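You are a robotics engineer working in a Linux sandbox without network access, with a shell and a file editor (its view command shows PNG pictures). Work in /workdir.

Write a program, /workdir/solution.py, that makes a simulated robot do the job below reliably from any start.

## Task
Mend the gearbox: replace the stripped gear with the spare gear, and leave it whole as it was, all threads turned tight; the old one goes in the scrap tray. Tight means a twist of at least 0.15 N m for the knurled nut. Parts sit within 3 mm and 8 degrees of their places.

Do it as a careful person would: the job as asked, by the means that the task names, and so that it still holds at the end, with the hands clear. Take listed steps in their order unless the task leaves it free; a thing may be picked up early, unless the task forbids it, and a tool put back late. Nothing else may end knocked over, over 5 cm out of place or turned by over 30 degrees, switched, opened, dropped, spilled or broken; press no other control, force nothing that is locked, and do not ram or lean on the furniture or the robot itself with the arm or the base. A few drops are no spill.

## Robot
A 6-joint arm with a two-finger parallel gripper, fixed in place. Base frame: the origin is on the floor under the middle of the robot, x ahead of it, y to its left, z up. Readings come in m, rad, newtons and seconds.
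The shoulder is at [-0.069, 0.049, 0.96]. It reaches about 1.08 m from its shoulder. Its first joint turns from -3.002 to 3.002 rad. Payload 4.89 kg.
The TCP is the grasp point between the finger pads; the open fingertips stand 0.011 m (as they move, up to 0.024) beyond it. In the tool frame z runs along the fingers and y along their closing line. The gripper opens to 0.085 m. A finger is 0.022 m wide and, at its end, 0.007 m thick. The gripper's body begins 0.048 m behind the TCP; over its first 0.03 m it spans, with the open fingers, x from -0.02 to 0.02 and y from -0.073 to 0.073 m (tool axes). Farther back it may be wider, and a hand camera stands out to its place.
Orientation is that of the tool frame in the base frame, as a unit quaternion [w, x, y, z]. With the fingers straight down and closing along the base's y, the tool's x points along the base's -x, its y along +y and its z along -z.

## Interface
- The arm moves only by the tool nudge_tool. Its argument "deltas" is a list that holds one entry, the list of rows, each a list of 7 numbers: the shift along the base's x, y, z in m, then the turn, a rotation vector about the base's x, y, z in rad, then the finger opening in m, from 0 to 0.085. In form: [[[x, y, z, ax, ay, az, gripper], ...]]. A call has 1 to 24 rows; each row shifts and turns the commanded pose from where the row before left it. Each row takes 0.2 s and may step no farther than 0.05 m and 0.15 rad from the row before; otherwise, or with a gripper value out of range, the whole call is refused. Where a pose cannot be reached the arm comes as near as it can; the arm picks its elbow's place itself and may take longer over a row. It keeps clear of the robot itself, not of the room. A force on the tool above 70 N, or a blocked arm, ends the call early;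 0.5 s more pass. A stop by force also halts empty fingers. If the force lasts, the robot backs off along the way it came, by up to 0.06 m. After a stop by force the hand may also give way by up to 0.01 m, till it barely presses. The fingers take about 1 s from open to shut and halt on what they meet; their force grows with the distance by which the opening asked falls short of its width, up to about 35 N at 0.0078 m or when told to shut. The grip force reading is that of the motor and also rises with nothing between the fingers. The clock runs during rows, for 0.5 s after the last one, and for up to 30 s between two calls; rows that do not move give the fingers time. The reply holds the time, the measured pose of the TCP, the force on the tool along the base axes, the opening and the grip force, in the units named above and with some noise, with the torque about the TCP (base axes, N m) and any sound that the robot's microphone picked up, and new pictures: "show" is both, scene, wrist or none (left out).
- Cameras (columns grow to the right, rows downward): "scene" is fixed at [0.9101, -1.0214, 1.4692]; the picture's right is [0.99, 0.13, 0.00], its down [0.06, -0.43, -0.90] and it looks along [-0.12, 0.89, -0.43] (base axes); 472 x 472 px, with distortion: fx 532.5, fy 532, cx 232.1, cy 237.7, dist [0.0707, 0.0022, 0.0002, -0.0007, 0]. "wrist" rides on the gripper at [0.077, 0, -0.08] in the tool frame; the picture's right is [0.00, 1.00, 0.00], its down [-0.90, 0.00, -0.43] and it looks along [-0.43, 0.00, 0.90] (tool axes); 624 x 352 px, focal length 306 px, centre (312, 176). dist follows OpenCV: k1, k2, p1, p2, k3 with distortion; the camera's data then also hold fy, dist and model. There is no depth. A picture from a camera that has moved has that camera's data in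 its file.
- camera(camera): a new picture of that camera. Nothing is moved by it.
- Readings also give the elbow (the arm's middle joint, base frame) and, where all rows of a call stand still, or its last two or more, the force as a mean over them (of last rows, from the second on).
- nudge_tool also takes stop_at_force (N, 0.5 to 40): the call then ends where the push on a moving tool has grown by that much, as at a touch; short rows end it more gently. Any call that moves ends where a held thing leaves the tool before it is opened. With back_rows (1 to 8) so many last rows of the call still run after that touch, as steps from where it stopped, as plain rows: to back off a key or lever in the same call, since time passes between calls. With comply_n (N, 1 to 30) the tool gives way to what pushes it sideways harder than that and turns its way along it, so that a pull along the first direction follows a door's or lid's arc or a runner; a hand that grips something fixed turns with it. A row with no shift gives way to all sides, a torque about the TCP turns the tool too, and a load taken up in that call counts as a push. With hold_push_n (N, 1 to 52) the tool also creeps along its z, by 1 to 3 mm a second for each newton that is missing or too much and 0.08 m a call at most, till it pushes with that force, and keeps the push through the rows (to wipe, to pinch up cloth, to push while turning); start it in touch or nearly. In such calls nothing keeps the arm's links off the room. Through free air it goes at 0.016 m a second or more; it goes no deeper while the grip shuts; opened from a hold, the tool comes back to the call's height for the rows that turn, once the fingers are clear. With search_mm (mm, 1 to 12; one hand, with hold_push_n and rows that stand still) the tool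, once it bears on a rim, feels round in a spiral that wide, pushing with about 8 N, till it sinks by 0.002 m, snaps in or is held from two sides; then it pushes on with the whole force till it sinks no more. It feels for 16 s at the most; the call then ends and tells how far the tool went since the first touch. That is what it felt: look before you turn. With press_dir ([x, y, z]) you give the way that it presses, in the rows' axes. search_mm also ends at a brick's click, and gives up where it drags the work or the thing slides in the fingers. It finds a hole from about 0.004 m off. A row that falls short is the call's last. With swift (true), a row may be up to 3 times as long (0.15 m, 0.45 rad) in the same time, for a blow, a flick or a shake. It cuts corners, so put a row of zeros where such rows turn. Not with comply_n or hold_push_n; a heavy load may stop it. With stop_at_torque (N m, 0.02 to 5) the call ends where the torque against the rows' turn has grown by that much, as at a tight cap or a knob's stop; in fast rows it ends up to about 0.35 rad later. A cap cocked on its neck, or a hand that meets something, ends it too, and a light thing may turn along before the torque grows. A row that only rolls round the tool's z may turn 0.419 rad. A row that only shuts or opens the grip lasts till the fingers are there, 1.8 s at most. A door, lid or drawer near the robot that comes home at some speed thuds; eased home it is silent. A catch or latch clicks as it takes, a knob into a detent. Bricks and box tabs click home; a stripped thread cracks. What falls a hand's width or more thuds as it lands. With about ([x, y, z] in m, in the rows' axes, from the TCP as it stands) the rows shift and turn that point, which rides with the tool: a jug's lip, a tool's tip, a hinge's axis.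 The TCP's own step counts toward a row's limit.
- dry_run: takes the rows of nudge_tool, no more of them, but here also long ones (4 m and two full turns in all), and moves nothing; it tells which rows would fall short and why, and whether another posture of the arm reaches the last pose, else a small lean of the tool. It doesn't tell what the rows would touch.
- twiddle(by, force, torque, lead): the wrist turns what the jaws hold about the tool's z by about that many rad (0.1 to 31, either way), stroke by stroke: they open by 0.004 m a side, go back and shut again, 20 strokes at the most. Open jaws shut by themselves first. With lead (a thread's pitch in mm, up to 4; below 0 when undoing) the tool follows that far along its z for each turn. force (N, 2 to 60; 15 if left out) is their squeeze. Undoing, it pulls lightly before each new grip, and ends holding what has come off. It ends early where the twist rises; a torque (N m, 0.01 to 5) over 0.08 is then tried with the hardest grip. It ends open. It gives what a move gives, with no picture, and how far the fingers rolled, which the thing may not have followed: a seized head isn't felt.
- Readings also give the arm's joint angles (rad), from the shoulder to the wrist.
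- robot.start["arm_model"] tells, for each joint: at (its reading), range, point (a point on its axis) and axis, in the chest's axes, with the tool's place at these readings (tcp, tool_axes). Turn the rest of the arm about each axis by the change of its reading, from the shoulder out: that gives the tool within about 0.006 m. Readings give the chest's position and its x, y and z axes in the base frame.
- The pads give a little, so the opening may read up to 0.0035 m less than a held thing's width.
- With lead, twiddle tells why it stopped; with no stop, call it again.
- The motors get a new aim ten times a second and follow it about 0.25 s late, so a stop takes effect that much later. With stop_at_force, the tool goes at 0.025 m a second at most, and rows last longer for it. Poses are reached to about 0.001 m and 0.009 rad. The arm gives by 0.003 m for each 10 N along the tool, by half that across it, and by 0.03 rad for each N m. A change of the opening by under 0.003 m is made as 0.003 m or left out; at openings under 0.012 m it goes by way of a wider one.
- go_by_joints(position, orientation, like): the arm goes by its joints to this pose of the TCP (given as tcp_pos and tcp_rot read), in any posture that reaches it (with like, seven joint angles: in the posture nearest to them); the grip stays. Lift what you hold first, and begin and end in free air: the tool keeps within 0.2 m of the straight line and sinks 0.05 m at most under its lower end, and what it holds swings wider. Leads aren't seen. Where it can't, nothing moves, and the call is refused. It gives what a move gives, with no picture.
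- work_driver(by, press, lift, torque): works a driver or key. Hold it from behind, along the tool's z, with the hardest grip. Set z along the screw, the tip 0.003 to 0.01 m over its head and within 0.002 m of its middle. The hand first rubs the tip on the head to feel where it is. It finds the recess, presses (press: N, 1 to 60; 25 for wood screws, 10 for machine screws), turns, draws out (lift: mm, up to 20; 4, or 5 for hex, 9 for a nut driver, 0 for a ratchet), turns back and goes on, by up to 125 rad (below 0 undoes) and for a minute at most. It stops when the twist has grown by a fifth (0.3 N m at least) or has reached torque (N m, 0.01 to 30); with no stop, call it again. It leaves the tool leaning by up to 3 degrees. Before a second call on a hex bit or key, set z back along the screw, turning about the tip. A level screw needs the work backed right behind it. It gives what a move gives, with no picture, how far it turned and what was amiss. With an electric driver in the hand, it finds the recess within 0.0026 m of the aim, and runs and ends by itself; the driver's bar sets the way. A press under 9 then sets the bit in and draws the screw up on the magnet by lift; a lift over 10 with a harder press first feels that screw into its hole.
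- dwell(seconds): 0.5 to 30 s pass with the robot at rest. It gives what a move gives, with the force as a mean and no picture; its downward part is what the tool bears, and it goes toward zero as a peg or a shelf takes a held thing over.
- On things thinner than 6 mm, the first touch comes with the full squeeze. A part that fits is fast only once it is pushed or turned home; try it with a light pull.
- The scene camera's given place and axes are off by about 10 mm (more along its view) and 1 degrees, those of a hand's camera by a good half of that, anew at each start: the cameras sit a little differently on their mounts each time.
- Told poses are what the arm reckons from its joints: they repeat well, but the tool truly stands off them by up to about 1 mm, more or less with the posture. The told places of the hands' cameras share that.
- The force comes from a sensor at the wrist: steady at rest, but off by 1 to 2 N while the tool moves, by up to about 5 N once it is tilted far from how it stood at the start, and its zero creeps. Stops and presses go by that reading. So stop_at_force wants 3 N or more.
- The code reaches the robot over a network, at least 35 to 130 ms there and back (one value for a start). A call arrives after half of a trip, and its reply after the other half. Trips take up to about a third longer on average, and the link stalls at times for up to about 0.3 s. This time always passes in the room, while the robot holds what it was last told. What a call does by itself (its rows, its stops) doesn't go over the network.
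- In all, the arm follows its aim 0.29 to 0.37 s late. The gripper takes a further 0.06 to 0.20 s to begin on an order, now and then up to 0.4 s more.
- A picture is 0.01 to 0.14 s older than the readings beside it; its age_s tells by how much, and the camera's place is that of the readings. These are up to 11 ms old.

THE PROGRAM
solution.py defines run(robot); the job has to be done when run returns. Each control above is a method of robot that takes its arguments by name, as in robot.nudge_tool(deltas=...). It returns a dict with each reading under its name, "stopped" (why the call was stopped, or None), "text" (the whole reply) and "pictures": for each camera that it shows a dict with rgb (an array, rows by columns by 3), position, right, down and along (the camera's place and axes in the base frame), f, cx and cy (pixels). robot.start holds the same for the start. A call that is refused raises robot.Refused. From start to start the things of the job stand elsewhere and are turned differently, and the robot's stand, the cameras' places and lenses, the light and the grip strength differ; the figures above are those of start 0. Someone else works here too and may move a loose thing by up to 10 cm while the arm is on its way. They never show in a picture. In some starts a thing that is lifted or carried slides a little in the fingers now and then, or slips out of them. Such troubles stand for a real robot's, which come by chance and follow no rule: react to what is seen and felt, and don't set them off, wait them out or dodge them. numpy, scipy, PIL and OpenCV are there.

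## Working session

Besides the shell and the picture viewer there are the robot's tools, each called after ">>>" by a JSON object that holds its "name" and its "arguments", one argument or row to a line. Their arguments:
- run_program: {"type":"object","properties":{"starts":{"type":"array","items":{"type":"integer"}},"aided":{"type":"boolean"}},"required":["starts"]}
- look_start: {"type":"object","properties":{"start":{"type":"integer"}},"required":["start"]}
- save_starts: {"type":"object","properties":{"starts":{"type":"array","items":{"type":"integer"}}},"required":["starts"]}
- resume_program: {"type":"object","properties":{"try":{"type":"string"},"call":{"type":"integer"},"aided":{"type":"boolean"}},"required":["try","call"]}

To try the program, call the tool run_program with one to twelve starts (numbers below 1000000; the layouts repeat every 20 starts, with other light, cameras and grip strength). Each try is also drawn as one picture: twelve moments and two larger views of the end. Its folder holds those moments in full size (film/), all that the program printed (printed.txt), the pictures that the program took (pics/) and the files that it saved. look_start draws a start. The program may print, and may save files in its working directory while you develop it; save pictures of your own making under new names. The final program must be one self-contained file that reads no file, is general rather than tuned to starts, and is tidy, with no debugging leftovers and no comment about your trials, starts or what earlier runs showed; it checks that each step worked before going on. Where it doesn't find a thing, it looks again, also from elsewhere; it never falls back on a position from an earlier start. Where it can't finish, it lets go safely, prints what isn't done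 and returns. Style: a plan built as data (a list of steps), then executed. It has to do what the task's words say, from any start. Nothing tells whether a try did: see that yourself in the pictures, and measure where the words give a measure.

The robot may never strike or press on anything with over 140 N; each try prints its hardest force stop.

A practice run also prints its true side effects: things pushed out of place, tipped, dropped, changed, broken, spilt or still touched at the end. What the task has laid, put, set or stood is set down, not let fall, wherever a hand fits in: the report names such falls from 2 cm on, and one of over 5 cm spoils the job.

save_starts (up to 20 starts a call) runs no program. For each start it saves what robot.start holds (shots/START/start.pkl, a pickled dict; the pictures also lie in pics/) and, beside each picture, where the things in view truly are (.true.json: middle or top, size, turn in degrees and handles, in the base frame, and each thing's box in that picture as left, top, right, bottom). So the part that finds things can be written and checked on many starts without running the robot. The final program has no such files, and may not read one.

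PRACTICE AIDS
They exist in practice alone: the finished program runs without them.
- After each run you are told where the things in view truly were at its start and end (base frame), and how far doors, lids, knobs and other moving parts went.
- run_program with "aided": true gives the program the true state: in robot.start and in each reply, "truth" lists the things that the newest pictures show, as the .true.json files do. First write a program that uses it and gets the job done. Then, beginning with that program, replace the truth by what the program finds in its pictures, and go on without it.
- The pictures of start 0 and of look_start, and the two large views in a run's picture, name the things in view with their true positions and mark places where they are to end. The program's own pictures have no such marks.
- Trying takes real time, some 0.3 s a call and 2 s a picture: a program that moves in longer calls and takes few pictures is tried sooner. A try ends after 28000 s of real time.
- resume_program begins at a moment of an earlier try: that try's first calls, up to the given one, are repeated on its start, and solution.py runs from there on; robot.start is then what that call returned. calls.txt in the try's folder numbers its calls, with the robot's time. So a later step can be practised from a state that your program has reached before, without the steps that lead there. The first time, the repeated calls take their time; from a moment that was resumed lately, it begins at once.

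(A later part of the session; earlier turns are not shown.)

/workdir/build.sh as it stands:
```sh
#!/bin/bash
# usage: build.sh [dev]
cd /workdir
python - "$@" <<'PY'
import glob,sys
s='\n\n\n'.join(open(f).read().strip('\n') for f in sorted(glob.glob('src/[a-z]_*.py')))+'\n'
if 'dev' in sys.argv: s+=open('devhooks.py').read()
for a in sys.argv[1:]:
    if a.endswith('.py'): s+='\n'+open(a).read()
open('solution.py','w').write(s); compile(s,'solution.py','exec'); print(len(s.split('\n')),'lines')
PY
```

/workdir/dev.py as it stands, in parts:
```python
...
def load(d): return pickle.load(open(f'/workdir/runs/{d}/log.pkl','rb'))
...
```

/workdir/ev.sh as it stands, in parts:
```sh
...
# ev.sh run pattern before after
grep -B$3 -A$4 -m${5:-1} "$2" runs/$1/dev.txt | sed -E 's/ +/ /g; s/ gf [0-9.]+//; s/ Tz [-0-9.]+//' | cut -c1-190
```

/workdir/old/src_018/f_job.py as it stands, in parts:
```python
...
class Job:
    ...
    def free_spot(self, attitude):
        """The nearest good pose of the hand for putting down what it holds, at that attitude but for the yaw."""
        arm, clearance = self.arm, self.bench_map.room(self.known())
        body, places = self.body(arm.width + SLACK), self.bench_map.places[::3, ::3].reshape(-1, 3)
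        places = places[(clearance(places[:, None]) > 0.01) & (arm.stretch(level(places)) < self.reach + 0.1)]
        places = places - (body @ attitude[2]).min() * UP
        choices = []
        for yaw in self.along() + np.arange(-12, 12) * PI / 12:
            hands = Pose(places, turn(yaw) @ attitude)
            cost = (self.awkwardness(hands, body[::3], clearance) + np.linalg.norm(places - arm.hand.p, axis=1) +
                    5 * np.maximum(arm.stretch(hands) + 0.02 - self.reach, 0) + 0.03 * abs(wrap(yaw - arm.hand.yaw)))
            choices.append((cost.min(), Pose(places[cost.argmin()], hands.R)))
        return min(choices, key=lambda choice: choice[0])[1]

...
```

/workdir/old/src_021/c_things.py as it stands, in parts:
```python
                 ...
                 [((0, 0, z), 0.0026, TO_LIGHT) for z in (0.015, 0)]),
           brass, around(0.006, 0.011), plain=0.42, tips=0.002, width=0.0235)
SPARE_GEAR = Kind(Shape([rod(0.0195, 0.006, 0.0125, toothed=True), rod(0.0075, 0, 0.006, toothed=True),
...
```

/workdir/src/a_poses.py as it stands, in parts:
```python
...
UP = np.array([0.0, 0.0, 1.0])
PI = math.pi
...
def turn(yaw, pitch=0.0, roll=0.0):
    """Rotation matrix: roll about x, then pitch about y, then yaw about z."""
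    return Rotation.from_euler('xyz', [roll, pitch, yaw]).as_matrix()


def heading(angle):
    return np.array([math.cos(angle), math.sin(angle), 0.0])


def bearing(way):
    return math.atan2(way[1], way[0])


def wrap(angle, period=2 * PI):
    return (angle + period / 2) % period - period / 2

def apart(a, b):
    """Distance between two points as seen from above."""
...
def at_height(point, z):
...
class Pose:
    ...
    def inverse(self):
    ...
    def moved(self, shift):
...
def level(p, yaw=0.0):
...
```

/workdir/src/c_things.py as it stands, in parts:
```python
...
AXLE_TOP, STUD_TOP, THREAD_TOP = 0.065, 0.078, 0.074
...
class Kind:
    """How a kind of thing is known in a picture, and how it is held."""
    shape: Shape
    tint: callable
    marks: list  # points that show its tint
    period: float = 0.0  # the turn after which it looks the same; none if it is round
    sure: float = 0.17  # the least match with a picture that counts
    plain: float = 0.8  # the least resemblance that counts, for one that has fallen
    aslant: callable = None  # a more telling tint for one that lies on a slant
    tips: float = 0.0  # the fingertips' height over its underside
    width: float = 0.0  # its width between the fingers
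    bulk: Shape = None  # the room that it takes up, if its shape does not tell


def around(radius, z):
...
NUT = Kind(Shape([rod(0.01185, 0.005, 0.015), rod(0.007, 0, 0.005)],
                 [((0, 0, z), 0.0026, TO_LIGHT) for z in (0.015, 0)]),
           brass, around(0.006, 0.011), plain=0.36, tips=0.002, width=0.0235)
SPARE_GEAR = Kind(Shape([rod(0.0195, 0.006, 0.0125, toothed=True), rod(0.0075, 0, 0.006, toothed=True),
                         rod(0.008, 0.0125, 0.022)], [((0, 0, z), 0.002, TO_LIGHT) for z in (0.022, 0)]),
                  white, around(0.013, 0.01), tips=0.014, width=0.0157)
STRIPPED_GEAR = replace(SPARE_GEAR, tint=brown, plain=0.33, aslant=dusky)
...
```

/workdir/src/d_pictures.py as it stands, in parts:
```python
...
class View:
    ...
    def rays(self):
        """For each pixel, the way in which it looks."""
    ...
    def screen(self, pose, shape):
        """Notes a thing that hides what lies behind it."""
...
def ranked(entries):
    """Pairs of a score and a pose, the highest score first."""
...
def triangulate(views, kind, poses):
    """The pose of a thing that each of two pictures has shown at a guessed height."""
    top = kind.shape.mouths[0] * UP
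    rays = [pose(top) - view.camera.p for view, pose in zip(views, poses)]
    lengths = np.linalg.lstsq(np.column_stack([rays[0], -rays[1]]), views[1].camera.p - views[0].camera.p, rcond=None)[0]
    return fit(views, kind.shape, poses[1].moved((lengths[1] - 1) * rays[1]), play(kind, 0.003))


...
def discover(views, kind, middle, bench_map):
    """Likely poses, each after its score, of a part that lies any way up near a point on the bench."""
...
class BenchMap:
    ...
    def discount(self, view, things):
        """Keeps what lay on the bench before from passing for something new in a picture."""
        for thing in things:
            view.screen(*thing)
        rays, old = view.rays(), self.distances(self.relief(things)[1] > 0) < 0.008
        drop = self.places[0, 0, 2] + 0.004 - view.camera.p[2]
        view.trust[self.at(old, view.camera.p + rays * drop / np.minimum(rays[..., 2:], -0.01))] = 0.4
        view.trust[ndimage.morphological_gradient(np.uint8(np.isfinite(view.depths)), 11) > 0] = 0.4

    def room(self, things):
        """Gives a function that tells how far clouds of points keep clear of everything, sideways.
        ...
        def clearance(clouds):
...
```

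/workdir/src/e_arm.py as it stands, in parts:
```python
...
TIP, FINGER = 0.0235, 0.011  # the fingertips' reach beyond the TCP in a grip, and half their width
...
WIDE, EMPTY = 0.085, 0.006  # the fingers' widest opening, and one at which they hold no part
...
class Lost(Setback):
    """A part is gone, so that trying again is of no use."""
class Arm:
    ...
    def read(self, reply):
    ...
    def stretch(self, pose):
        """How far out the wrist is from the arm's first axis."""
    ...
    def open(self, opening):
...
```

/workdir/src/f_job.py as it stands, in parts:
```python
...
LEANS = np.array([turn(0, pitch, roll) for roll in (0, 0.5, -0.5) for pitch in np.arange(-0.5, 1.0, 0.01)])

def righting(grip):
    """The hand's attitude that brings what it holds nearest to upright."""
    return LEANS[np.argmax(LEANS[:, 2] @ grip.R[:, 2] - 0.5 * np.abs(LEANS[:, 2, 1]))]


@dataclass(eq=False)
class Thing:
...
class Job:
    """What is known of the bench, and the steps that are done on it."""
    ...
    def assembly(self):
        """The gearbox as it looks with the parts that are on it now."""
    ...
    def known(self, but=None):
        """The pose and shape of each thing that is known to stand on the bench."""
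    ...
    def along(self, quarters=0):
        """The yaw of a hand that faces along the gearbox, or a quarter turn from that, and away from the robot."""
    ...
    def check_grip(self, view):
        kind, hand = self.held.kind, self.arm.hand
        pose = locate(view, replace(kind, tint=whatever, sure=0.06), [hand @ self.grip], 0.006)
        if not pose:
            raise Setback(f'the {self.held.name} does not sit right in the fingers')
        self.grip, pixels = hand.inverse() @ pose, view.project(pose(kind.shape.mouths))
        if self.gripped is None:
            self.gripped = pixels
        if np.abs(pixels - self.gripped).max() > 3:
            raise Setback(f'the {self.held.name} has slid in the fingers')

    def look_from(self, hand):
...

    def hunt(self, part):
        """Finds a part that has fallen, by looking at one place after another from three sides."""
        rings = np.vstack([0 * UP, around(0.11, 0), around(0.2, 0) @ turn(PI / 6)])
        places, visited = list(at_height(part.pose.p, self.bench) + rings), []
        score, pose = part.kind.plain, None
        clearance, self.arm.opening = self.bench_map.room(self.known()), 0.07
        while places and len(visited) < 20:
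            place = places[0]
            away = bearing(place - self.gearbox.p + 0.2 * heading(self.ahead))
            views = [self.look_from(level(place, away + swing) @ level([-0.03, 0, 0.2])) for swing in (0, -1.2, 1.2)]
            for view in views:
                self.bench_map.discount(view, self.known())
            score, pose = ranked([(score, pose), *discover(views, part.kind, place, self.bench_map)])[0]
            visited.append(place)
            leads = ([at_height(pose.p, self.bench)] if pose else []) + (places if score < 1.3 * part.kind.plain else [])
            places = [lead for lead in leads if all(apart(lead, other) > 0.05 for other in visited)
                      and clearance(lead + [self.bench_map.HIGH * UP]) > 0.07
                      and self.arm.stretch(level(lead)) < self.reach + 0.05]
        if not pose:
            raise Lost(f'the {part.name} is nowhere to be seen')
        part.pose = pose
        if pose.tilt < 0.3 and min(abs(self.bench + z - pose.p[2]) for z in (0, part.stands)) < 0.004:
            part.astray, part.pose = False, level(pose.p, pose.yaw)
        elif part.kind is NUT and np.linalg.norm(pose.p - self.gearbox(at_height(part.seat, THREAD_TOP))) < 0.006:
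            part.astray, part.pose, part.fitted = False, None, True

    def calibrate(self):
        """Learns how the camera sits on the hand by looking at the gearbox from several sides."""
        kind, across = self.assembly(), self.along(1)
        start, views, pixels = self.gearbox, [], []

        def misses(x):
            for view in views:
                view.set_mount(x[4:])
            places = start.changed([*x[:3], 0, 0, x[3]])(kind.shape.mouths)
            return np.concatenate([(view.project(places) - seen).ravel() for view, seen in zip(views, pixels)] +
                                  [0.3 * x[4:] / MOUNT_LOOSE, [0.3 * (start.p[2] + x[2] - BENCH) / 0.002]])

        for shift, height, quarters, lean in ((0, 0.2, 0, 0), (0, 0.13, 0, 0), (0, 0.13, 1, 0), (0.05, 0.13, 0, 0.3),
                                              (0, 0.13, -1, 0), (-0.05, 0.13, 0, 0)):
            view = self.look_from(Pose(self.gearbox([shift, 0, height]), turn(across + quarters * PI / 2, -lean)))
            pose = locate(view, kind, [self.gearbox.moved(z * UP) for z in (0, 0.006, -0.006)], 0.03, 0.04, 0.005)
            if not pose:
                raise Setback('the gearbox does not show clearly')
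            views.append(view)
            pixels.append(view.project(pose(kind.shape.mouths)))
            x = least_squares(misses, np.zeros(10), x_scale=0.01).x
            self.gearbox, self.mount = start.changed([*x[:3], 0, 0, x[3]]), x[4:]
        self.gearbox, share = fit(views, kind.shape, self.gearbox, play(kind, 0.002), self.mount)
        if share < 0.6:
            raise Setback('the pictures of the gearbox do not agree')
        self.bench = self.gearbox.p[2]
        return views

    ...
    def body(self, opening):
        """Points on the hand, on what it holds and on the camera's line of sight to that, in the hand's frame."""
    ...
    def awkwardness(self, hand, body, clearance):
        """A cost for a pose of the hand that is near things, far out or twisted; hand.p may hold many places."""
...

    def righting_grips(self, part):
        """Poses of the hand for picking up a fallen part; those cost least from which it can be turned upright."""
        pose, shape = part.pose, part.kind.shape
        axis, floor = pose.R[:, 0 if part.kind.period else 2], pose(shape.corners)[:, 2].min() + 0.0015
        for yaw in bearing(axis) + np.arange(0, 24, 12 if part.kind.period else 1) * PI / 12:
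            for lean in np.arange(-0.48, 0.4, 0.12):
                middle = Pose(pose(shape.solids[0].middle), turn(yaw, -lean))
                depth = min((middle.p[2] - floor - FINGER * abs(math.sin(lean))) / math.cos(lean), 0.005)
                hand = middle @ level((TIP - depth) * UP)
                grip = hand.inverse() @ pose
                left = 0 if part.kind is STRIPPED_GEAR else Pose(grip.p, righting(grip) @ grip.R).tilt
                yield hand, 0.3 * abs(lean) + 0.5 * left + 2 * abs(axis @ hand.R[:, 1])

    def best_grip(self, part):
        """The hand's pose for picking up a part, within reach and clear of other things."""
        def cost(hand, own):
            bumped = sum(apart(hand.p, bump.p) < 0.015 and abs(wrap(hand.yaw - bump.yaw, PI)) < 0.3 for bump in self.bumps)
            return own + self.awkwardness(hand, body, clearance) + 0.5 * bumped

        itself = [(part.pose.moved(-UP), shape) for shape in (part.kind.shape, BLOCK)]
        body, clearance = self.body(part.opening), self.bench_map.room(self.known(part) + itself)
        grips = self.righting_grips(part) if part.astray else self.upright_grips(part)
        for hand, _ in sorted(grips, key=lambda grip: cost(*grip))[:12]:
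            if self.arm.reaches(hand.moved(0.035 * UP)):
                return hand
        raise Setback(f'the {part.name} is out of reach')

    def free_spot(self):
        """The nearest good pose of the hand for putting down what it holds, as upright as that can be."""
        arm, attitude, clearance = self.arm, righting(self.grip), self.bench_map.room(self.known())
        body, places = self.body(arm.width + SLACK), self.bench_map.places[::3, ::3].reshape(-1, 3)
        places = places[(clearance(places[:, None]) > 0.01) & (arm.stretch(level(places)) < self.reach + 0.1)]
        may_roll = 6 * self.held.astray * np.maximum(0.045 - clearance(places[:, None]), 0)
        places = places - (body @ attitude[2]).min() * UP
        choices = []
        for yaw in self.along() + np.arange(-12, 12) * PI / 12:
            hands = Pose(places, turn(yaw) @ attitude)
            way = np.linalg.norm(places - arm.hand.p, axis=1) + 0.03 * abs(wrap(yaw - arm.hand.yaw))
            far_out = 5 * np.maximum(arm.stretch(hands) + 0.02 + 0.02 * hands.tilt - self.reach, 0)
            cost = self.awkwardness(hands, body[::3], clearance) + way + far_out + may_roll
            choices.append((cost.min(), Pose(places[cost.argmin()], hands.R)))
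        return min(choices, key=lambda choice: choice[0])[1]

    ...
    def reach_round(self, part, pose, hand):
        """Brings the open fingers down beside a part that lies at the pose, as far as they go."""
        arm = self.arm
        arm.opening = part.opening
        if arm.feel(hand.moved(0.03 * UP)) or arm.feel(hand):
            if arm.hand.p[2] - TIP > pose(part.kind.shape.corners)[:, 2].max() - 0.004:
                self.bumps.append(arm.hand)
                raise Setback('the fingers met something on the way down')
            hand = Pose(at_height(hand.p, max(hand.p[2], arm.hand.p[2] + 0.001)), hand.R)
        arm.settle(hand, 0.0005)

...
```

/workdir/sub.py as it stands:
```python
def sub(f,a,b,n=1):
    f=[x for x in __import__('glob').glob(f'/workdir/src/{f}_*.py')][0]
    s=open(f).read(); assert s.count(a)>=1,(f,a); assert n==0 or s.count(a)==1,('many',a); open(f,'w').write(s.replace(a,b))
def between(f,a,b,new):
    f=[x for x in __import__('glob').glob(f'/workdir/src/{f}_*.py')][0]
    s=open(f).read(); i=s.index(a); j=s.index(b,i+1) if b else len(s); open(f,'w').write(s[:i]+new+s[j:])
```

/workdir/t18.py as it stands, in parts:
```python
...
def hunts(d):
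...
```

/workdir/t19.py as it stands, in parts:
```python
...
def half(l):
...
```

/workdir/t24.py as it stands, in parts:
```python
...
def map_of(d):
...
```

```bash
cd /workdir; python - <<'E'
from sub import *
sub('c',"plain=0.36","plain=0.42")
sub('d',"""        for thing in things:
            view.screen(*thing)
""","""        for thing in things + self.blocks:
            view.screen(*thing)
""")
sub('d',"np.isfinite(view.depths)), 11)","np.isfinite(view.depths)), 7)")
between('f',"    def hunt(self, part):","        if not pose:\n            raise Lost",'''    def hunt(self, part):
        """Finds a part that has fallen, by looking at one place after another from three sides."""
        start = at_height(part.pose.p, self.bench)
        places, visited = [start, *start + around(0.11, 0), *start + around(0.2, 0) @ turn(PI / 6)], []
        score, pose = part.kind.plain, None
        clearance, self.arm.opening = self.bench_map.room(self.known()), 0.07
        while places and len(visited) < 20:
            place = places[0]
            away = bearing(place - self.gearbox.p + 0.2 * heading(self.ahead))
            views = [self.look_from(level(place, away + swing) @ level([-0.03, 0, 0.2])) for swing in (0, -1.2, 1.2)]
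            for view in views:
                self.bench_map.discount(view, self.known())
            for rival, found in discover(views, part.kind, place, self.bench_map):
                score, pose = ranked([(score, pose), (rival - 0.5 * apart(found.p, start), found)])[0]
            visited.append(place)
            leads = [at_height(pose.p, self.bench)] if pose else []
            leads += places if score < 1.25 * part.kind.plain else []
            places = [lead for lead in leads if all(apart(lead, other) > 0.05 for other in visited)
                      and clearance(lead + [self.bench_map.HIGH * UP]) > 0.07
                      and self.arm.stretch(level(lead)) < self.reach + 0.05]
''')
between('f',"    def righting_grips(self, part):","    def best_grip",'''    def righting_grips(self, part):
        """Poses of the hand for picking up a fallen part, each with a cost.

        Those cost least that take it in the middle, and from which it can be turned upright.
        """
        pose, kind, core = part.pose, part.kind, part.kind.shape.solids[0]
        axis, floor = pose.R[:, 0 if kind.period else 2], pose(kind.shape.corners)[:, 2].min() + 0.0015
        yaws = [bearing(axis), bearing(-axis)] + ([] if kind.period else [*self.along() + np.arange(24) * PI / 12])
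        for yaw, lean in product(yaws, np.arange(-0.48, 0.4, 0.12)):
            attitude, way = turn(yaw, -lean), axis if kind.period else heading(yaw)
            upright = righting(Pose(pose.p, attitude.T @ pose.R)) @ attitude.T @ pose.R
            cost = 0.3 * abs(lean) + 2 * abs(axis @ attitude[:, 1])
            cost += 0.5 * Pose(pose.p, upright).tilt * (kind is not STRIPPED_GEAR)
            for off, aside in product(np.linspace(-1, 1, 7), (0, 0.004, -0.004)):
                middle = pose(core.middle) + off * max(core.half[0] - 0.014, 0.005) * way
                depth = min((middle[2] - floor - FINGER * abs(math.sin(lean))) / math.cos(lean), 0.005)
                yield Pose(middle, attitude) @ level([0, aside, TIP - depth]), cost + 0.12 * abs(off) + 20 * abs(aside)

''')
between('f',"        def cost(hand, own):","        itself = ",'''        def cost(hand, own):
            bumps = [bump for bump in self.bumps if abs(wrap(hand.yaw - bump.yaw, PI)) < 0.3]
            return own + self.awkwardness(hand, body, clearance) + sum(
                40 * max(0.012 - apart(hand(-TIP * UP), bump(-TIP * UP)), 0) for bump in bumps)

''')
sub('d','''    lengths = np.linalg.lstsq(np.column_stack([rays[0], -rays[1]]), views[1].camera.p - views[0].camera.p, rcond=None)[0]
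''','''    base = views[1].camera.p - views[0].camera.p
    lengths = np.linalg.lstsq(np.column_stack([rays[0], -rays[1]]), base, rcond=None)[0]
''')
E
cat > t34.py <<'E'
from t24 import *
class FakeArm(Arm):
    def __init__(s): s.axis=np.array([0.06,0,0.96]); s.width=0.07
    def reaches(s,p): return True
def job_of(d,l,part):
    j=Job.__new__(Job); j.arm=FakeArm(); j.gearbox=Pose(*l['gearbox']); j.bench=l['bench']; j.bench_map=map_of(d); j.bumps=[]; j.held=None; j.reach=1.0; j.ahead=bearing(j.gearbox.p)
    j.things={n:Thing(n,k,None if s is None else np.array(s),fitted=n in l['fitted'],pose=Pose(*l['poses'][n]) if n in l['poses'] and n not in l['fitted'] else None) for n,(k,s) in KINDS.items()}
    j.things[part].astray=True; return j
def sdf(shape,pts):
    out=[]
    for s in shape.solids:
        q=np.abs(pts-s.middle)-s.half
        if s.round: q=np.column_stack([np.linalg.norm((pts-s.middle)[:,:2],axis=1)-s.half[0],q[:,2]])
        out.append(np.linalg.norm(np.maximum(q,0),axis=1)+np.minimum(q.max(1),0))
    return np.min(out,0)
if __name__=='__main__':
  ims=[]
  for a in sys.argv[1:]:
    d,k=a.split(':'); i,ls,h=hunts(d)[int(k)]; j=job_of(d,ls[-1],h['part']); part=j.things[h['part']]; part.pose=Pose(*h['found'])
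    for _ in range(3):
        t=time.time(); hand=j.best_grip(part); g=hand.inverse()@part.pose
        gaps=[sdf(j.assembly().shape,j.gearbox.inverse()(hand.moved(z*UP)(j.body(part.opening)[:-15]))).min() for z in np.arange(0,0.08,0.002)]
        print(a,'core in hand',g(part.kind.shape.solids[0].middle)*1000,'lean',round(hand.tilt,2),'yaw',round(math.degrees(wrap(hand.yaw-j.gearbox.yaw))),'gap',round(1000*gaps[0],1),round(1000*min(gaps),1),round(time.time()-t,1))
        j.bumps.append(hand.moved(0.03*UP))
E
timeout 500 python t34.py 022_start87:0 022_start87:2 022_start81:0 022_start81:2 021_start81:0 021_start96:2 018_start81:0 022_start93:6 022_start93:7;  timeout 300 python t32.py 022_start87:0,1,4 022_start93:0 022_start81:1
```

```text
022_start87:0 core in hand [ -4.96   0.   -19.1 ] lean 0.12 yaw 90 gap 6.8 5.0 0.4
022_start87:0 core in hand [ -1.65   4.   -18.7 ] lean 0.12 yaw 90 gap 4.1 1.7 0.4
022_start87:0 core in hand [ -3.31  -4.   -18.9 ] lean 0.12 yaw 90 gap 5.7 3.4 0.4
022_start87:2 core in hand [ -4.96   0.   -19.1 ] lean 0.12 yaw 90 gap 6.4 4.6 0.4
022_start87:2 core in hand [ -1.65   4.   -18.7 ] lean 0.12 yaw 90 gap 3.6 1.3 0.4
022_start87:2 core in hand [ -3.31  -4.   -18.9 ] lean 0.12 yaw 90 gap 5.3 3.0 0.4
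022_start81:0 core in hand [-59.48  -4.   -40.3 ] lean 0.36 yaw 12 gap -1.2 -1.2 0.1
022_start81:0 core in hand [ 40.56  -4.   -26.46] lean 0.12 yaw 12 gap -2.1 -2.1 0.1
022_start81:0 core in hand [ 61.83  -4.   -23.07] lean 0.0 yaw 12 gap -1.1 -2.0 0.1
022_start81:2 core in hand [-61.02  -4.   -32.71] lean 0.24 yaw 12 gap -0.9 -1.3 0.1
022_start81:2 core in hand [ 40.65  -4.   -25.96] lean 0.12 yaw 12 gap -2.6 -2.6 0.1
022_start81:2 core in hand [ 61.88  -4.   -22.31] lean 0.0 yaw 12 gap -1.1 -1.9 0.1
021_start81:0 core in hand [  0.    0.  -18.5] lean 0.24 yaw 52 gap 7.2 7.2 0.4
021_start81:0 core in hand [ -4.86   0.   -19.69] lean 0.24 yaw 52 gap 11.0 11.0 0.4
021_start81:0 core in hand [  4.43  -4.   -16.19] lean 0.48 yaw 52 gap 7.3 7.3 0.4
021_start96:2 core in hand [ -0.   -0.  -18.5] lean 0.24 yaw 32 gap 110.8 110.8 0.4
021_start96:2 core in hand [  4.86   0.   -17.31] lean 0.24 yaw -148 gap 103.6 103.6 0.4
021_start96:2 core in hand [  4.86  -4.   -17.31] lean 0.24 yaw 32 gap 114.0 114.0 0.4
018_start81:0 core in hand [ -0.     0.   -23.66] lean 0.36 yaw -180 gap 9.3 9.3 0.4
018_start81:0 core in hand [  1.56   0.   -24.24] lean 0.36 yaw 150 gap 2.0 2.0 0.4
018_start81:0 core in hand [  0.    -0.   -25.02] lean 0.48 yaw 30 gap 3.1 3.1 0.4
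022_start93:6 core in hand [ 62.     0.   -19.47] lean 0.0 yaw -12 gap 3.2 3.2 0.1
022_start93:6 core in hand [ 41.33   0.   -19.47] lean 0.0 yaw -12 gap 3.0 3.0 0.1
022_start93:6 core in hand [ 20.51  -4.   -23.24] lean 0.12 yaw -12 gap 3.8 3.8 0.1
022_start93:7 core in hand [ -1.83  -0.   -18.5 ] lean 0.0 yaw 33 gap 6.2 6.2 0.4
022_start93:7 core in hand [  1.83   0.   -18.5 ] lean 0.0 yaw 33 gap 5.7 5.7 0.4
022_start93:7 core in hand [  0.   -0.  -18.5] lean 0.24 yaw 60 gap 11.2 11.2 0.4
22_start87 0 first nut dist 34 tilt 0 TRUE 0.77@21 err 3 [714. 341. 767.] 15
22_start87 1 first nut dist 1 tilt 0 TRUE 0.71@10 err 2 [713. 340. 767.] 17
22_start87 4 first nut dist 2 tilt 0 TRUE 0.70@17 err 2 [714. 341. 766.] 16
22_start93 0 first nut dist 125 tilt 0 false 0.51@101 err 210 [744. 311. 763.] 19
22_start81 1 bridge dist 0 tilt 14 TRUE 1.00@14 err 4 [621. 635. 765.] 5
```

```bash
cd /workdir; python - <<'E'
import json,glob,numpy as np,math
for s in range(20):
    o={}
    for f in glob.glob(f'shots/{s}/**/*.true.json',recursive=True):
        d=json.load(open(f)); d=d if isinstance(d,list) else d.get('things',d)
        for t in d: o[t['name']]=t
    st=[t for n,t in o.items() if 'stand' in n or 'leaflet' in n]
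    sp=o.get('spare gear')
    if s==0: print([(n,t.get('size')) for n,t in o.items()])
    for t in st:
        if not sp or 'centre' not in t: continue
        a=math.radians(t['yaw']); d=np.array(sp['centre'])-t['centre']; loc=np.array([d[0]*math.cos(a)+d[1]*math.sin(a),-d[0]*math.sin(a)+d[1]*math.cos(a)])
        print(s,t['name'],t['size'],loc.round(3),'gap',np.linalg.norm(np.maximum(abs(loc)-np.array(t['size'][:2])/2,0)).round(3))
E
```

```text
[('gearbox', [0.17, 0.096, 0.078]), ('metal gear', [0.039, 0.039, 0.021]), ('spare gear', [0.039, 0.039, 0.022]), ('gearbox bridge', [0.152, 0.026, 0.008]), ('knurled nut', [0.024, 0.024, 0.015]), ('stripped gear', [0.039, 0.039, 0.022]), ('scrap', [0.094, 0.094])]
```

```bash
cd /workdir; python - <<'E'
exec(open('dev.py').read())
seen=set()
for d in sorted(glob.glob('runs/01[567]_*')+glob.glob('runs/02*')):
    d=d[5:]; s=int(d.split('start')[1])%20
    if s in seen: continue
    try: L=load(d)
    except Exception: continue
    o={}
    for l in L:
        for t in l.get('truth') or []: o.setdefault(t['name'],t)
    sp=o.get('spare gear')
    for t in [t for n,t in o.items() if 'centre' in t and t.get('size') and t['size'][2]>0.07 and n!='gearbox']:
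        seen.add(s)
        a=math.radians(t.get('yaw') or 0); e=np.array(sp['centre'])-t['centre']; loc=np.array([e[0]*math.cos(a)+e[1]*math.sin(a),-e[0]*math.sin(a)+e[1]*math.cos(a)])
        gap=np.linalg.norm(np.maximum(abs(loc)-np.array(t['size'][:2])/2,0))
        if gap<0.2: print(s,t['name'],t['size'],(loc*1000).round(),'gap',round(gap*1000))
E
```

```text
0 gearbox leaflet [0.42, 0.193, 0.265] [-321.   28.] gap 111
3 gearbox leaflet [0.42, 0.193, 0.265] [-280.   49.] gap 70
15 gearbox leaflet [0.42, 0.193, 0.265] [-317.   63.] gap 107
4 gearbox leaflet [0.42, 0.193, 0.265] [-289.   57.] gap 79
6 gearbox leaflet [0.42, 0.193, 0.265] [-260.   73.] gap 50
1 gearbox leaflet [0.42, 0.193, 0.265] [-297.   42.] gap 87
2 gearbox leaflet [0.42, 0.193, 0.265] [-350.   50.] gap 140
5 gearbox leaflet [0.42, 0.193, 0.265] [-307.   37.] gap 97
7 gearbox leaflet [0.42, 0.193, 0.265] [-293.   56.] gap 83
8 gearbox leaflet [0.42, 0.193, 0.265] [-311.   34.] gap 101
12 gearbox leaflet [0.42, 0.193, 0.265] [-281.   54.] gap 71
13 gearbox leaflet [0.42, 0.193, 0.265] [-311.   34.] gap 101
14 gearbox leaflet [0.42, 0.193, 0.265] [-341.   79.] gap 131
18 gearbox leaflet [0.42, 0.193, 0.265] [-281.   88.] gap 71
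19 gearbox leaflet [0.42, 0.193, 0.265] [-286.   29.] gap 76
10 gearbox leaflet [0.42, 0.193, 0.265] [-294.   55.] gap 84
16 gearbox leaflet [0.42, 0.193, 0.265] [-290.   25.] gap 80
```

```bash
cd /workdir; awk '/STEP put the spare gear/{p=1} /STEP put the bridge/{p=0} p' runs/022_start93/dev.txt | grep -E "TRUE spare|DISCOVER|SETBACK|DROP|set_down|shut" | sed -E 's/ +/ /g; s/ gf [0-9.]+//; s/ Tz [-0-9.]+//' | cut -c1-150 | head -90
```

```text
[721.1] open<shut<lift<pick_up [770.7, 298.9, 796.3] q7 -0.148 w 0.0156 F [0.6, -0.8, 1.9] 
[722.1] TRUE spare gear (0.771, 0.299, 0.771) -77.0 0 in hand [0.4, -0.1, -25.3]
[722.1] TRUE spares block (0.771, 0.299, 0.761) -76.0 0 in hand [0.4, -0.1, -35.3]
[729.2] DROP spare gear
[733.6] SETBACK practice drop
[739.5] TRUE spare gear (0.722, 0.375, 0.763) -34.0 140 
[748.5] DISCOVER spare gear at [672.3, 374.5, 749.2] 1.13@144 1.12@141 1.12@143 -> [721.6, 374.3, 762.4] 20.1s
[782.6] DISCOVER spare gear at [728.1, 373.9, 749.2] 1.05@141 1.05@142 1.04@141 -> [721.2, 374.3, 762.8] 18.0s
[814.4] open<shut<lift<pick_up_fallen [722.6, 374.0, 782.5] q7 0.398 w 0.0387 F [-0.2, -0.9, 1.2] 
[821.9] travel<travel<set_down<put_aside [597.6, 524.8, 922.9] q7 0.485 w 0.0387 F [0.6, -0.9, -0.2] 
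[827.4] feel<set_down<put_aside<take [597.9, 526.3, 803.8] q7 0.49 w 0.0387 F [0.1, -0.6, 0.0] 
[828.3] feel<set_down<put_aside<take [597.8, 526.4, 799.1] q7 0.49 w 0.0387 F [0.4, -1.0, 0.5] 
[832.9] feel<set_down<put_aside<take [598.1, 525.6, 780.1] q7 0.485 w 0.0387 F [0.4, -0.6, 0.8] stopped in row 20: the force on the tool changed by as
[834.0] open<let_go<set_down<put_aside [598.1, 525.6, 780.1] q7 0.485 w 0.0528 F [0.6, -0.7, 0.2] 
[836.1] travel<travel<let_go<set_down [598.6, 525.8, 912.2] q7 0.485 w 0.0528 F [0.1, -0.4, -0.1] 
[840.5] TRUE spare gear (0.563, 0.536, 0.761) -37.0 180 
[849.5] DISCOVER spare gear at [592.2, 527.9, 749.2] 1.65@179 1.64@179 1.64@178 -> [562.0, 536.1, 759.6] 21.3s
[882.4] open<shut<lift<pick_up_fallen [566.5, 531.6, 779.1] q7 -1.857 w 0.0387 F [0.4, -1.1, 1.5] 
[889.9] travel<travel<set_down<put_aside [579.7, 526.2, 921.0] q7 -0.866 w 0.0387 F [0.4, -2.0, -2.1] 
[895.6] feel<set_down<put_aside<take [579.3, 525.0, 802.9] q7 -0.864 w 0.0387 F [0.7, -1.9, -1.6] 
[896.5] feel<set_down<put_aside<take [579.7, 524.9, 797.8] q7 -0.862 w 0.0387 F [0.6, -2.1, -1.8] 
[901.0] feel<set_down<put_aside<take [580.1, 525.6, 779.1] q7 -0.86 w 0.0387 F [0.8, -2.4, 0.2] stopped in row 20: the force on the tool changed by as
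[902.1] open<let_go<set_down<put_aside [580.1, 525.6, 779.1] q7 -0.859 w 0.0524 F [0.4, -2.0, -1.3] 
[904.2] travel<travel<let_go<set_down [580.3, 525.9, 912.8] q7 -0.86 w 0.0524 F [0.5, -2.0, -1.1] 
[908.0] TRUE spare gear (0.598, 0.49, 0.761) -49.0 180 
[917.2] DISCOVER spare gear at [582.9, 519.3, 749.2] 1.67@179 1.66@177 1.66@178 -> [597.7, 490.3, 760.2] 19.6s
[951.7] open<shut<lift<pick_up_fallen [592.9, 494.1, 778.9] q7 1.272 w 0.0381 F [0.5, -1.8, -0.3] 
[959.4] travel<travel<set_down<put_aside [588.9, 525.9, 919.2] q7 0.499 w 0.0381 F [0.9, -1.2, -0.2] 
[964.9] feel<set_down<put_aside<take [589.2, 525.9, 803.1] q7 0.489 w 0.0381 F [0.4, -0.9, -0.3] 
[965.8] feel<set_down<put_aside<take [589.0, 526.0, 798.1] q7 0.489 w 0.0381 F [1.0, -0.9, -0.4] 
[970.3] feel<set_down<put_aside<take [589.3, 525.5, 778.6] q7 0.487 w 0.0381 F [1.4, -0.6, 1.0] stopped in row 19: the force on the tool changed by as
[971.4] open<let_go<set_down<put_aside [589.3, 525.5, 778.6] q7 0.487 w 0.0519 F [1.0, -1.0, 0.3] 
[973.5] travel<travel<let_go<set_down [589.3, 525.6, 912.5] q7 0.489 w 0.0519 F [1.1, -0.7, -1.2] 
[977.9] TRUE spare gear (0.553, 0.537, 0.761) -43.0 180 
[986.9] DISCOVER spare gear at [583.3, 527.9, 749.2] 1.50@171 1.49@175 1.49@173 -> [552.8, 537.6, 760.9] 19.6s
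[1021.9] open<shut<lift<pick_up_fallen [558.0, 533.7, 780.3] q7 -2.023 w 0.0387 F [0.1, -0.8, 0.2] 
[1029.6] travel<travel<set_down<put_aside [570.9, 516.0, 921.1] q7 -0.613 w 0.0387 F [0.3, -1.2, -2.2] 
[1035.1] feel<set_down<put_aside<take [571.1, 516.7, 803.7] q7 -0.602 w 0.0387 F [0.9, -1.6, -2.2] 
[1036.0] feel<set_down<put_aside<take [571.2, 517.0, 798.3] q7 -0.602 w 0.0387 F [0.9, -1.4, -3.0] 
[1040.4] feel<set_down<put_aside<take [571.2, 516.9, 779.4] q7 -0.602 w 0.0387 F [0.6, -1.7, -1.5] stopped in row 19: the force on the tool changed by
[1041.8] open<let_go<set_down<put_aside [571.2, 516.9, 779.3] q7 -0.597 w 0.0524 F [0.6, -1.7, -2.2] 
[1043.8] travel<travel<let_go<set_down [571.4, 516.3, 912.6] q7 -0.602 w 0.0524 F [0.6, -1.3, -2.6] 
[1047.5] TRUE spare gear (0.575, 0.482, 0.761) -97.0 180 
[1056.6] DISCOVER spare gear at [572.2, 509.7, 749.2] 1.68@179 1.68@178 1.66@176 -> [574.7, 482.0, 760.1] 20.4s
[1092.0] open<shut<lift<pick_up_fallen [569.1, 485.6, 779.6] q7 1.283 w 0.0392 F [0.7, -1.3, 0.0] 
[1099.6] travel<travel<set_down<put_aside [589.2, 526.1, 920.1] q7 0.494 w 0.0392 F [0.5, -1.1, 0.2] 
[1105.1] feel<set_down<put_aside<take [589.6, 526.0, 803.9] q7 0.487 w 0.0392 F [0.6, -1.1, -0.5] 
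[1106.0] feel<set_down<put_aside<take [589.3, 525.8, 798.7] q7 0.487 w 0.0392 F [0.8, -1.0, -0.7] 
[1110.4] feel<set_down<put_aside<take [589.6, 525.8, 779.9] q7 0.487 w 0.0392 F [0.8, -1.3, 0.9] stopped in row 19: the force on the tool changed by a
[1111.8] open<let_go<set_down<put_aside [589.6, 525.7, 780.0] q7 0.494 w 0.0528 F [0.7, -1.5, 0.2] 
[1113.8] travel<travel<let_go<set_down [589.1, 525.9, 912.6] q7 0.494 w 0.0528 F [0.7, -0.9, -1.3] 
[1118.2] TRUE spare gear (0.56, 0.534, 0.761) -85.0 180 
[1127.3] DISCOVER spare gear at [582.6, 528.2, 749.2] 1.66@179 1.66@179 1.66@177 -> [559.6, 534.1, 759.8] 20.4s
[1160.1] open<shut<lift<pick_up_fallen [564.9, 530.4, 778.7] q7 -2.037 w 0.0385 F [0.6, -0.6, 0.4] 
[1167.9] travel<travel<set_down<put_aside [570.9, 516.7, 920.0] q7 -0.611 w 0.0381 F [0.8, -1.8, -1.8] 
[1173.5] feel<set_down<put_aside<take [571.0, 516.8, 803.2] q7 -0.606 w 0.0381 F [0.7, -1.6, -1.6] 
[1174.4] feel<set_down<put_aside<take [571.1, 516.6, 798.6] q7 -0.606 w 0.0381 F [0.8, -2.6, -2.2] 
[1179.0] feel<set_down<put_aside<take [571.3, 517.0, 778.3] q7 -0.599 w 0.0381 F [0.9, -2.5, -0.8] stopped in row 20: the force on the tool changed by
[1180.3] open<let_go<set_down<put_aside [571.2, 517.1, 778.3] q7 -0.599 w 0.0519 F [0.6, -2.4, -1.4] 
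[1182.4] travel<travel<let_go<set_down [571.0, 516.8, 912.9] q7 -0.599 w 0.0519 F [0.7, -2.1, -2.7] 
[1182.4] SETBACK the spare gear does not stand up
[1188.4] TRUE spare gear (0.58, 0.476, 0.763) -134.0 140 
[1197.4] DISCOVER spare gear at [572.1, 510.4, 749.2] 1.61@140 1.61@141 1.61@139 -> [579.5, 476.1, 763.0] 18.8s
[1230.4] DISCOVER spare gear at [582.8, 469.8, 749.2] 1.60@139 1.59@141 1.59@140 -> [579.3, 476.2, 763.4] 20.2s
[1266.4] open<shut<lift<pick_up_fallen [576.8, 480.8, 782.0] q7 1.778 w 0.0387 F [0.4, -1.5, 0.0] 
[1274.1] travel<travel<set_down<put_aside [589.4, 525.7, 922.1] q7 0.492 w 0.0387 F [1.1, -1.6, -0.5] 
[1279.7] feel<set_down<put_aside<take [589.3, 525.6, 803.2] q7 0.492 w 0.0387 F [1.0, -1.6, -0.7] 
[1280.6] feel<set_down<put_aside<take [589.4, 525.5, 797.6] q7 0.492 w 0.0387 F [1.2, -1.6, -0.1] 
[1285.1] feel<set_down<put_aside<take [588.8, 525.4, 778.8] q7 0.492 w 0.0387 F [1.0, -0.5, 0.9] stopped in row 20: the force on the tool changed by a
[1286.6] open<let_go<set_down<put_aside [588.8, 525.4, 778.7] q7 0.487 w 0.0524 F [0.8, -1.0, -0.1] 
[1288.7] travel<travel<let_go<set_down [589.0, 525.6, 912.5] q7 0.49 w 0.0524 F [0.8, -1.5, -0.8] 
[1293.0] TRUE spare gear (0.597, 0.522, 0.761) -125.0 0 
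[1302.1] DISCOVER spare gear at [582.1, 528.4, 749.2] 1.88@1 1.87@0 1.87@1 -> [597.1, 521.9, 759.6] 19.9s
[1337.8] open<shut<lift<pick_up [597.2, 521.5, 786.8] q7 -0.133 w 0.0156 F [0.6, -1.4, 0.3] 
[1338.7] TRUE spare gear (0.598, 0.521, 0.761) -125.0 0 in hand [0.3, -0.9, -25.8]
[1345.1] TRUE spare gear (0.646, 0.402, 0.861) 158.0 0 in hand [0.6, 0.4, -26.2]
[1347.5] TRUE spare gear (0.622, 0.369, 0.861) 158.0 0 in hand [0.7, 0.1, -25.8]
[1366.8] TRUE spare gear (0.622, 0.369, 0.799) 154.0 0 
```

```bash
cd /workdir; python - <<'E'
from sub import *
sub('c',"""    tips: float = 0.0""","""    halfway: float = PI / 2  # a tilt at which it rests, between upside down and upright
    tips: float = 0.0""")
sub('c',"white, around(0.013, 0.01), tips=0.014","white, around(0.013, 0.01), halfway=2.44, tips=0.014")
between('f',"def righting(grip):","@dataclass(eq=False)",'''def righting(kind, grip):
    """The hand's attitude that brings what it holds upright, or else to a tilt from which it will not fall back."""
    tilts = np.arccos(np.clip(LEANS[:, 2] @ grip[:, 2], -1, 1))
    aim = kind.halfway if tilts.min() > 1.6 else 0.0
    return LEANS[np.argmax(np.cos(tilts - aim) - 0.5 * np.abs(LEANS[:, 2, 1]))]


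''')
sub('f',"""            upright = righting(Pose(pose.p, attitude.T @ pose.R)) @ attitude.T @ pose.R
            cost = 0.3 * abs(lean) + 2 * abs(axis @ attitude[:, 1])
            cost += 0.5 * Pose(pose.p, upright).tilt * (kind is not STRIPPED_GEAR)
""","""            grip = attitude.T @ pose.R
            left = 0 if kind is STRIPPED_GEAR else Pose(pose.p, righting(kind, grip) @ grip).tilt
            cost = 0.3 * abs(lean) + 0.5 * left + 2 * abs(axis @ attitude[:, 1])
""")
sub('f',"""        arm, attitude, clearance = self.arm, righting(self.grip), self.bench_map.room(self.known())
""","""        arm, clearance = self.arm, self.bench_map.room(self.known())
        attitude = righting(self.held.kind, self.grip.R)
""")
between('f',"    def hunt(self, part):","    def calibrate",'''    def look_round(self, place):
        """Pictures of a place on the bench from three sides; the hand shuns tall things by keeping to the gearbox."""
        views, clearance = [], self.bench_map.room(self.known())
        self.arm.opening = 0.07
        for swing in (0, -1.2, 1.2):
            away = bearing(place - self.gearbox.p + 0.2 * heading(self.ahead))
            hand = level(place, away + swing) @ level([-0.03, 0, 0.2])
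            line = np.linspace(hand.p, at_height(self.gearbox.p, hand.p[2]), 25)
            free = clearance(line[:, None] + self.body(WIDE) @ hand.R.T) > 0.01
            views.append(self.look_from(Pose(line[free.argmax() if free.any() else -1], hand.R)))
            self.bench_map.discount(views[-1], self.known())
        return views

    def hunt(self, part):
        """Finds a part that has fallen, by looking at one place after another."""
        start = at_height(part.pose.p, self.bench)
        places, visited = [start, *start + around(0.11, 0), *start + around(0.2, 0) @ turn(PI / 6)], []
        score, pose = part.kind.plain, None
        while places and len(visited) < 20:
            visited.append(places[0])
            for rival, found in discover(self.look_round(places[0]), part.kind, places[0], self.bench_map):
                score, pose = ranked([(score, pose), (rival - 0.5 * apart(found.p, start), found)])[0]
            leads = [at_height(pose.p, self.bench)] if pose else []
            leads += places if score < 1.25 * part.kind.plain else []
            places = [lead for lead in leads if all(apart(lead, other) > 0.05 for other in visited)
                      and self.arm.stretch(level(lead)) < self.reach + 0.05]
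        if not pose:
            raise Lost(f'the {part.name} is nowhere to be seen')
        part.pose = pose
        stands = pose.tilt < 0.3 and min(abs(self.bench + z - pose.p[2]) for z in (0, part.stands)) < 0.004
        if stands and all(apart(bump.p, pose.p) > 0.03 for bump in self.bumps):
            part.astray, part.pose = False, level(pose.p, pose.yaw)
        elif part.kind is NUT and np.linalg.norm(pose.p - self.gearbox(at_height(part.seat, THREAD_TOP))) < 0.006:
            part.astray, part.pose, part.fitted = False, None, True

''')
sub('f',"""                self.bumps.append(arm.hand)
""","""                self.bumps.append(arm.hand)
                part.astray = not part.fitted
""")
E
./build.sh dev; awk 'length>120{print FILENAME": "FNR": "length}' src/*.py; timeout 500 python t34.py 022_start93:9 022_start93:14 018_start81:0; grep -n "astray" src/f_job.py
```

```text
1525 lines
022_start93:9 core in hand [ -0.   -0.  -18.5] lean 0.0 yaw 0 gap 53.3 53.3 0.4
022_start93:9 core in hand [  1.82   0.   -18.72] lean 0.12 yaw 150 gap 8.9 8.9 0.4
022_start93:9 core in hand [ -5.5   0.  -18.5] lean 0.0 yaw 30 gap 34.4 34.4 0.4
022_start93:14 core in hand [  0.    0.  -18.5] lean 0.36 yaw -26 gap 17.5 17.5 0.4
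022_start93:14 core in hand [ -5.15   0.   -16.56] lean 0.36 yaw -26 gap 13.6 13.6 0.4
022_start93:14 core in hand [  5.5  -0.  -18.5] lean 0.0 yaw -26 gap 20.3 20.3 0.4
018_start81:0 core in hand [ -0.     0.   -23.66] lean 0.36 yaw -180 gap 9.3 9.3 0.4
018_start81:0 core in hand [  1.56   0.   -24.24] lean 0.36 yaw 150 gap 2.0 2.0 0.4
018_start81:0 core in hand [  0.    -0.   -25.02] lean 0.48 yaw 30 gap 3.1 3.1 0.4
26:    astray: bool = False  # whether it has fallen from there, so that it may lie any way up
31:        return (2 * self.kind.shape.solids[0].half[1] if self.astray else self.kind.width) + SLACK
36:        return not self.astray and self.kind is not STRIPPED_GEAR
39:        self.fitted, self.astray, self.pose = False, True, near
78:                 if thing.pose and not thing.astray and thing not in (but, self.held)]
81:    def any_astray(self):
82:        return any(thing.astray for thing in self.things.values())
104:        if self.bench_map and not self.any_astray():
177:            thing.pose, thing.astray = last, thing.seat is not None
178:            thing.pose, thing.astray = self.search(thing.name, thing.kind, last, heights, shun), False
214:            part.astray, part.pose = False, level(pose.p, pose.yaw)
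216:            part.astray, part.pose, part.fitted = False, None, True
307:        grips = self.righting_grips(part) if part.astray else self.upright_grips(part)
319:        may_roll = 6 * self.held.astray * np.maximum(0.045 - clearance(places[:, None]), 0)
335:        self.arm.travel(hand, self.bench + CLEAR + hang + 0.04 * self.any_astray())
348:                part.astray = not part.fitted
356:        arm.shut(None if part.astray else part.kind.width)
419:            if part.astray:
421:            method = self.pick_up_fallen if part.astray else self.take_out if part.fitted else self.pick_up
423:            if not part.astray or part.kind is STRIPPED_GEAR:
570:        part.astray = False
```

```bash
cd /workdir; ./build.sh dev; cp -r src old/src_023; grep -c "practice drop" solution.py
```

```text
1525 lines
0
```

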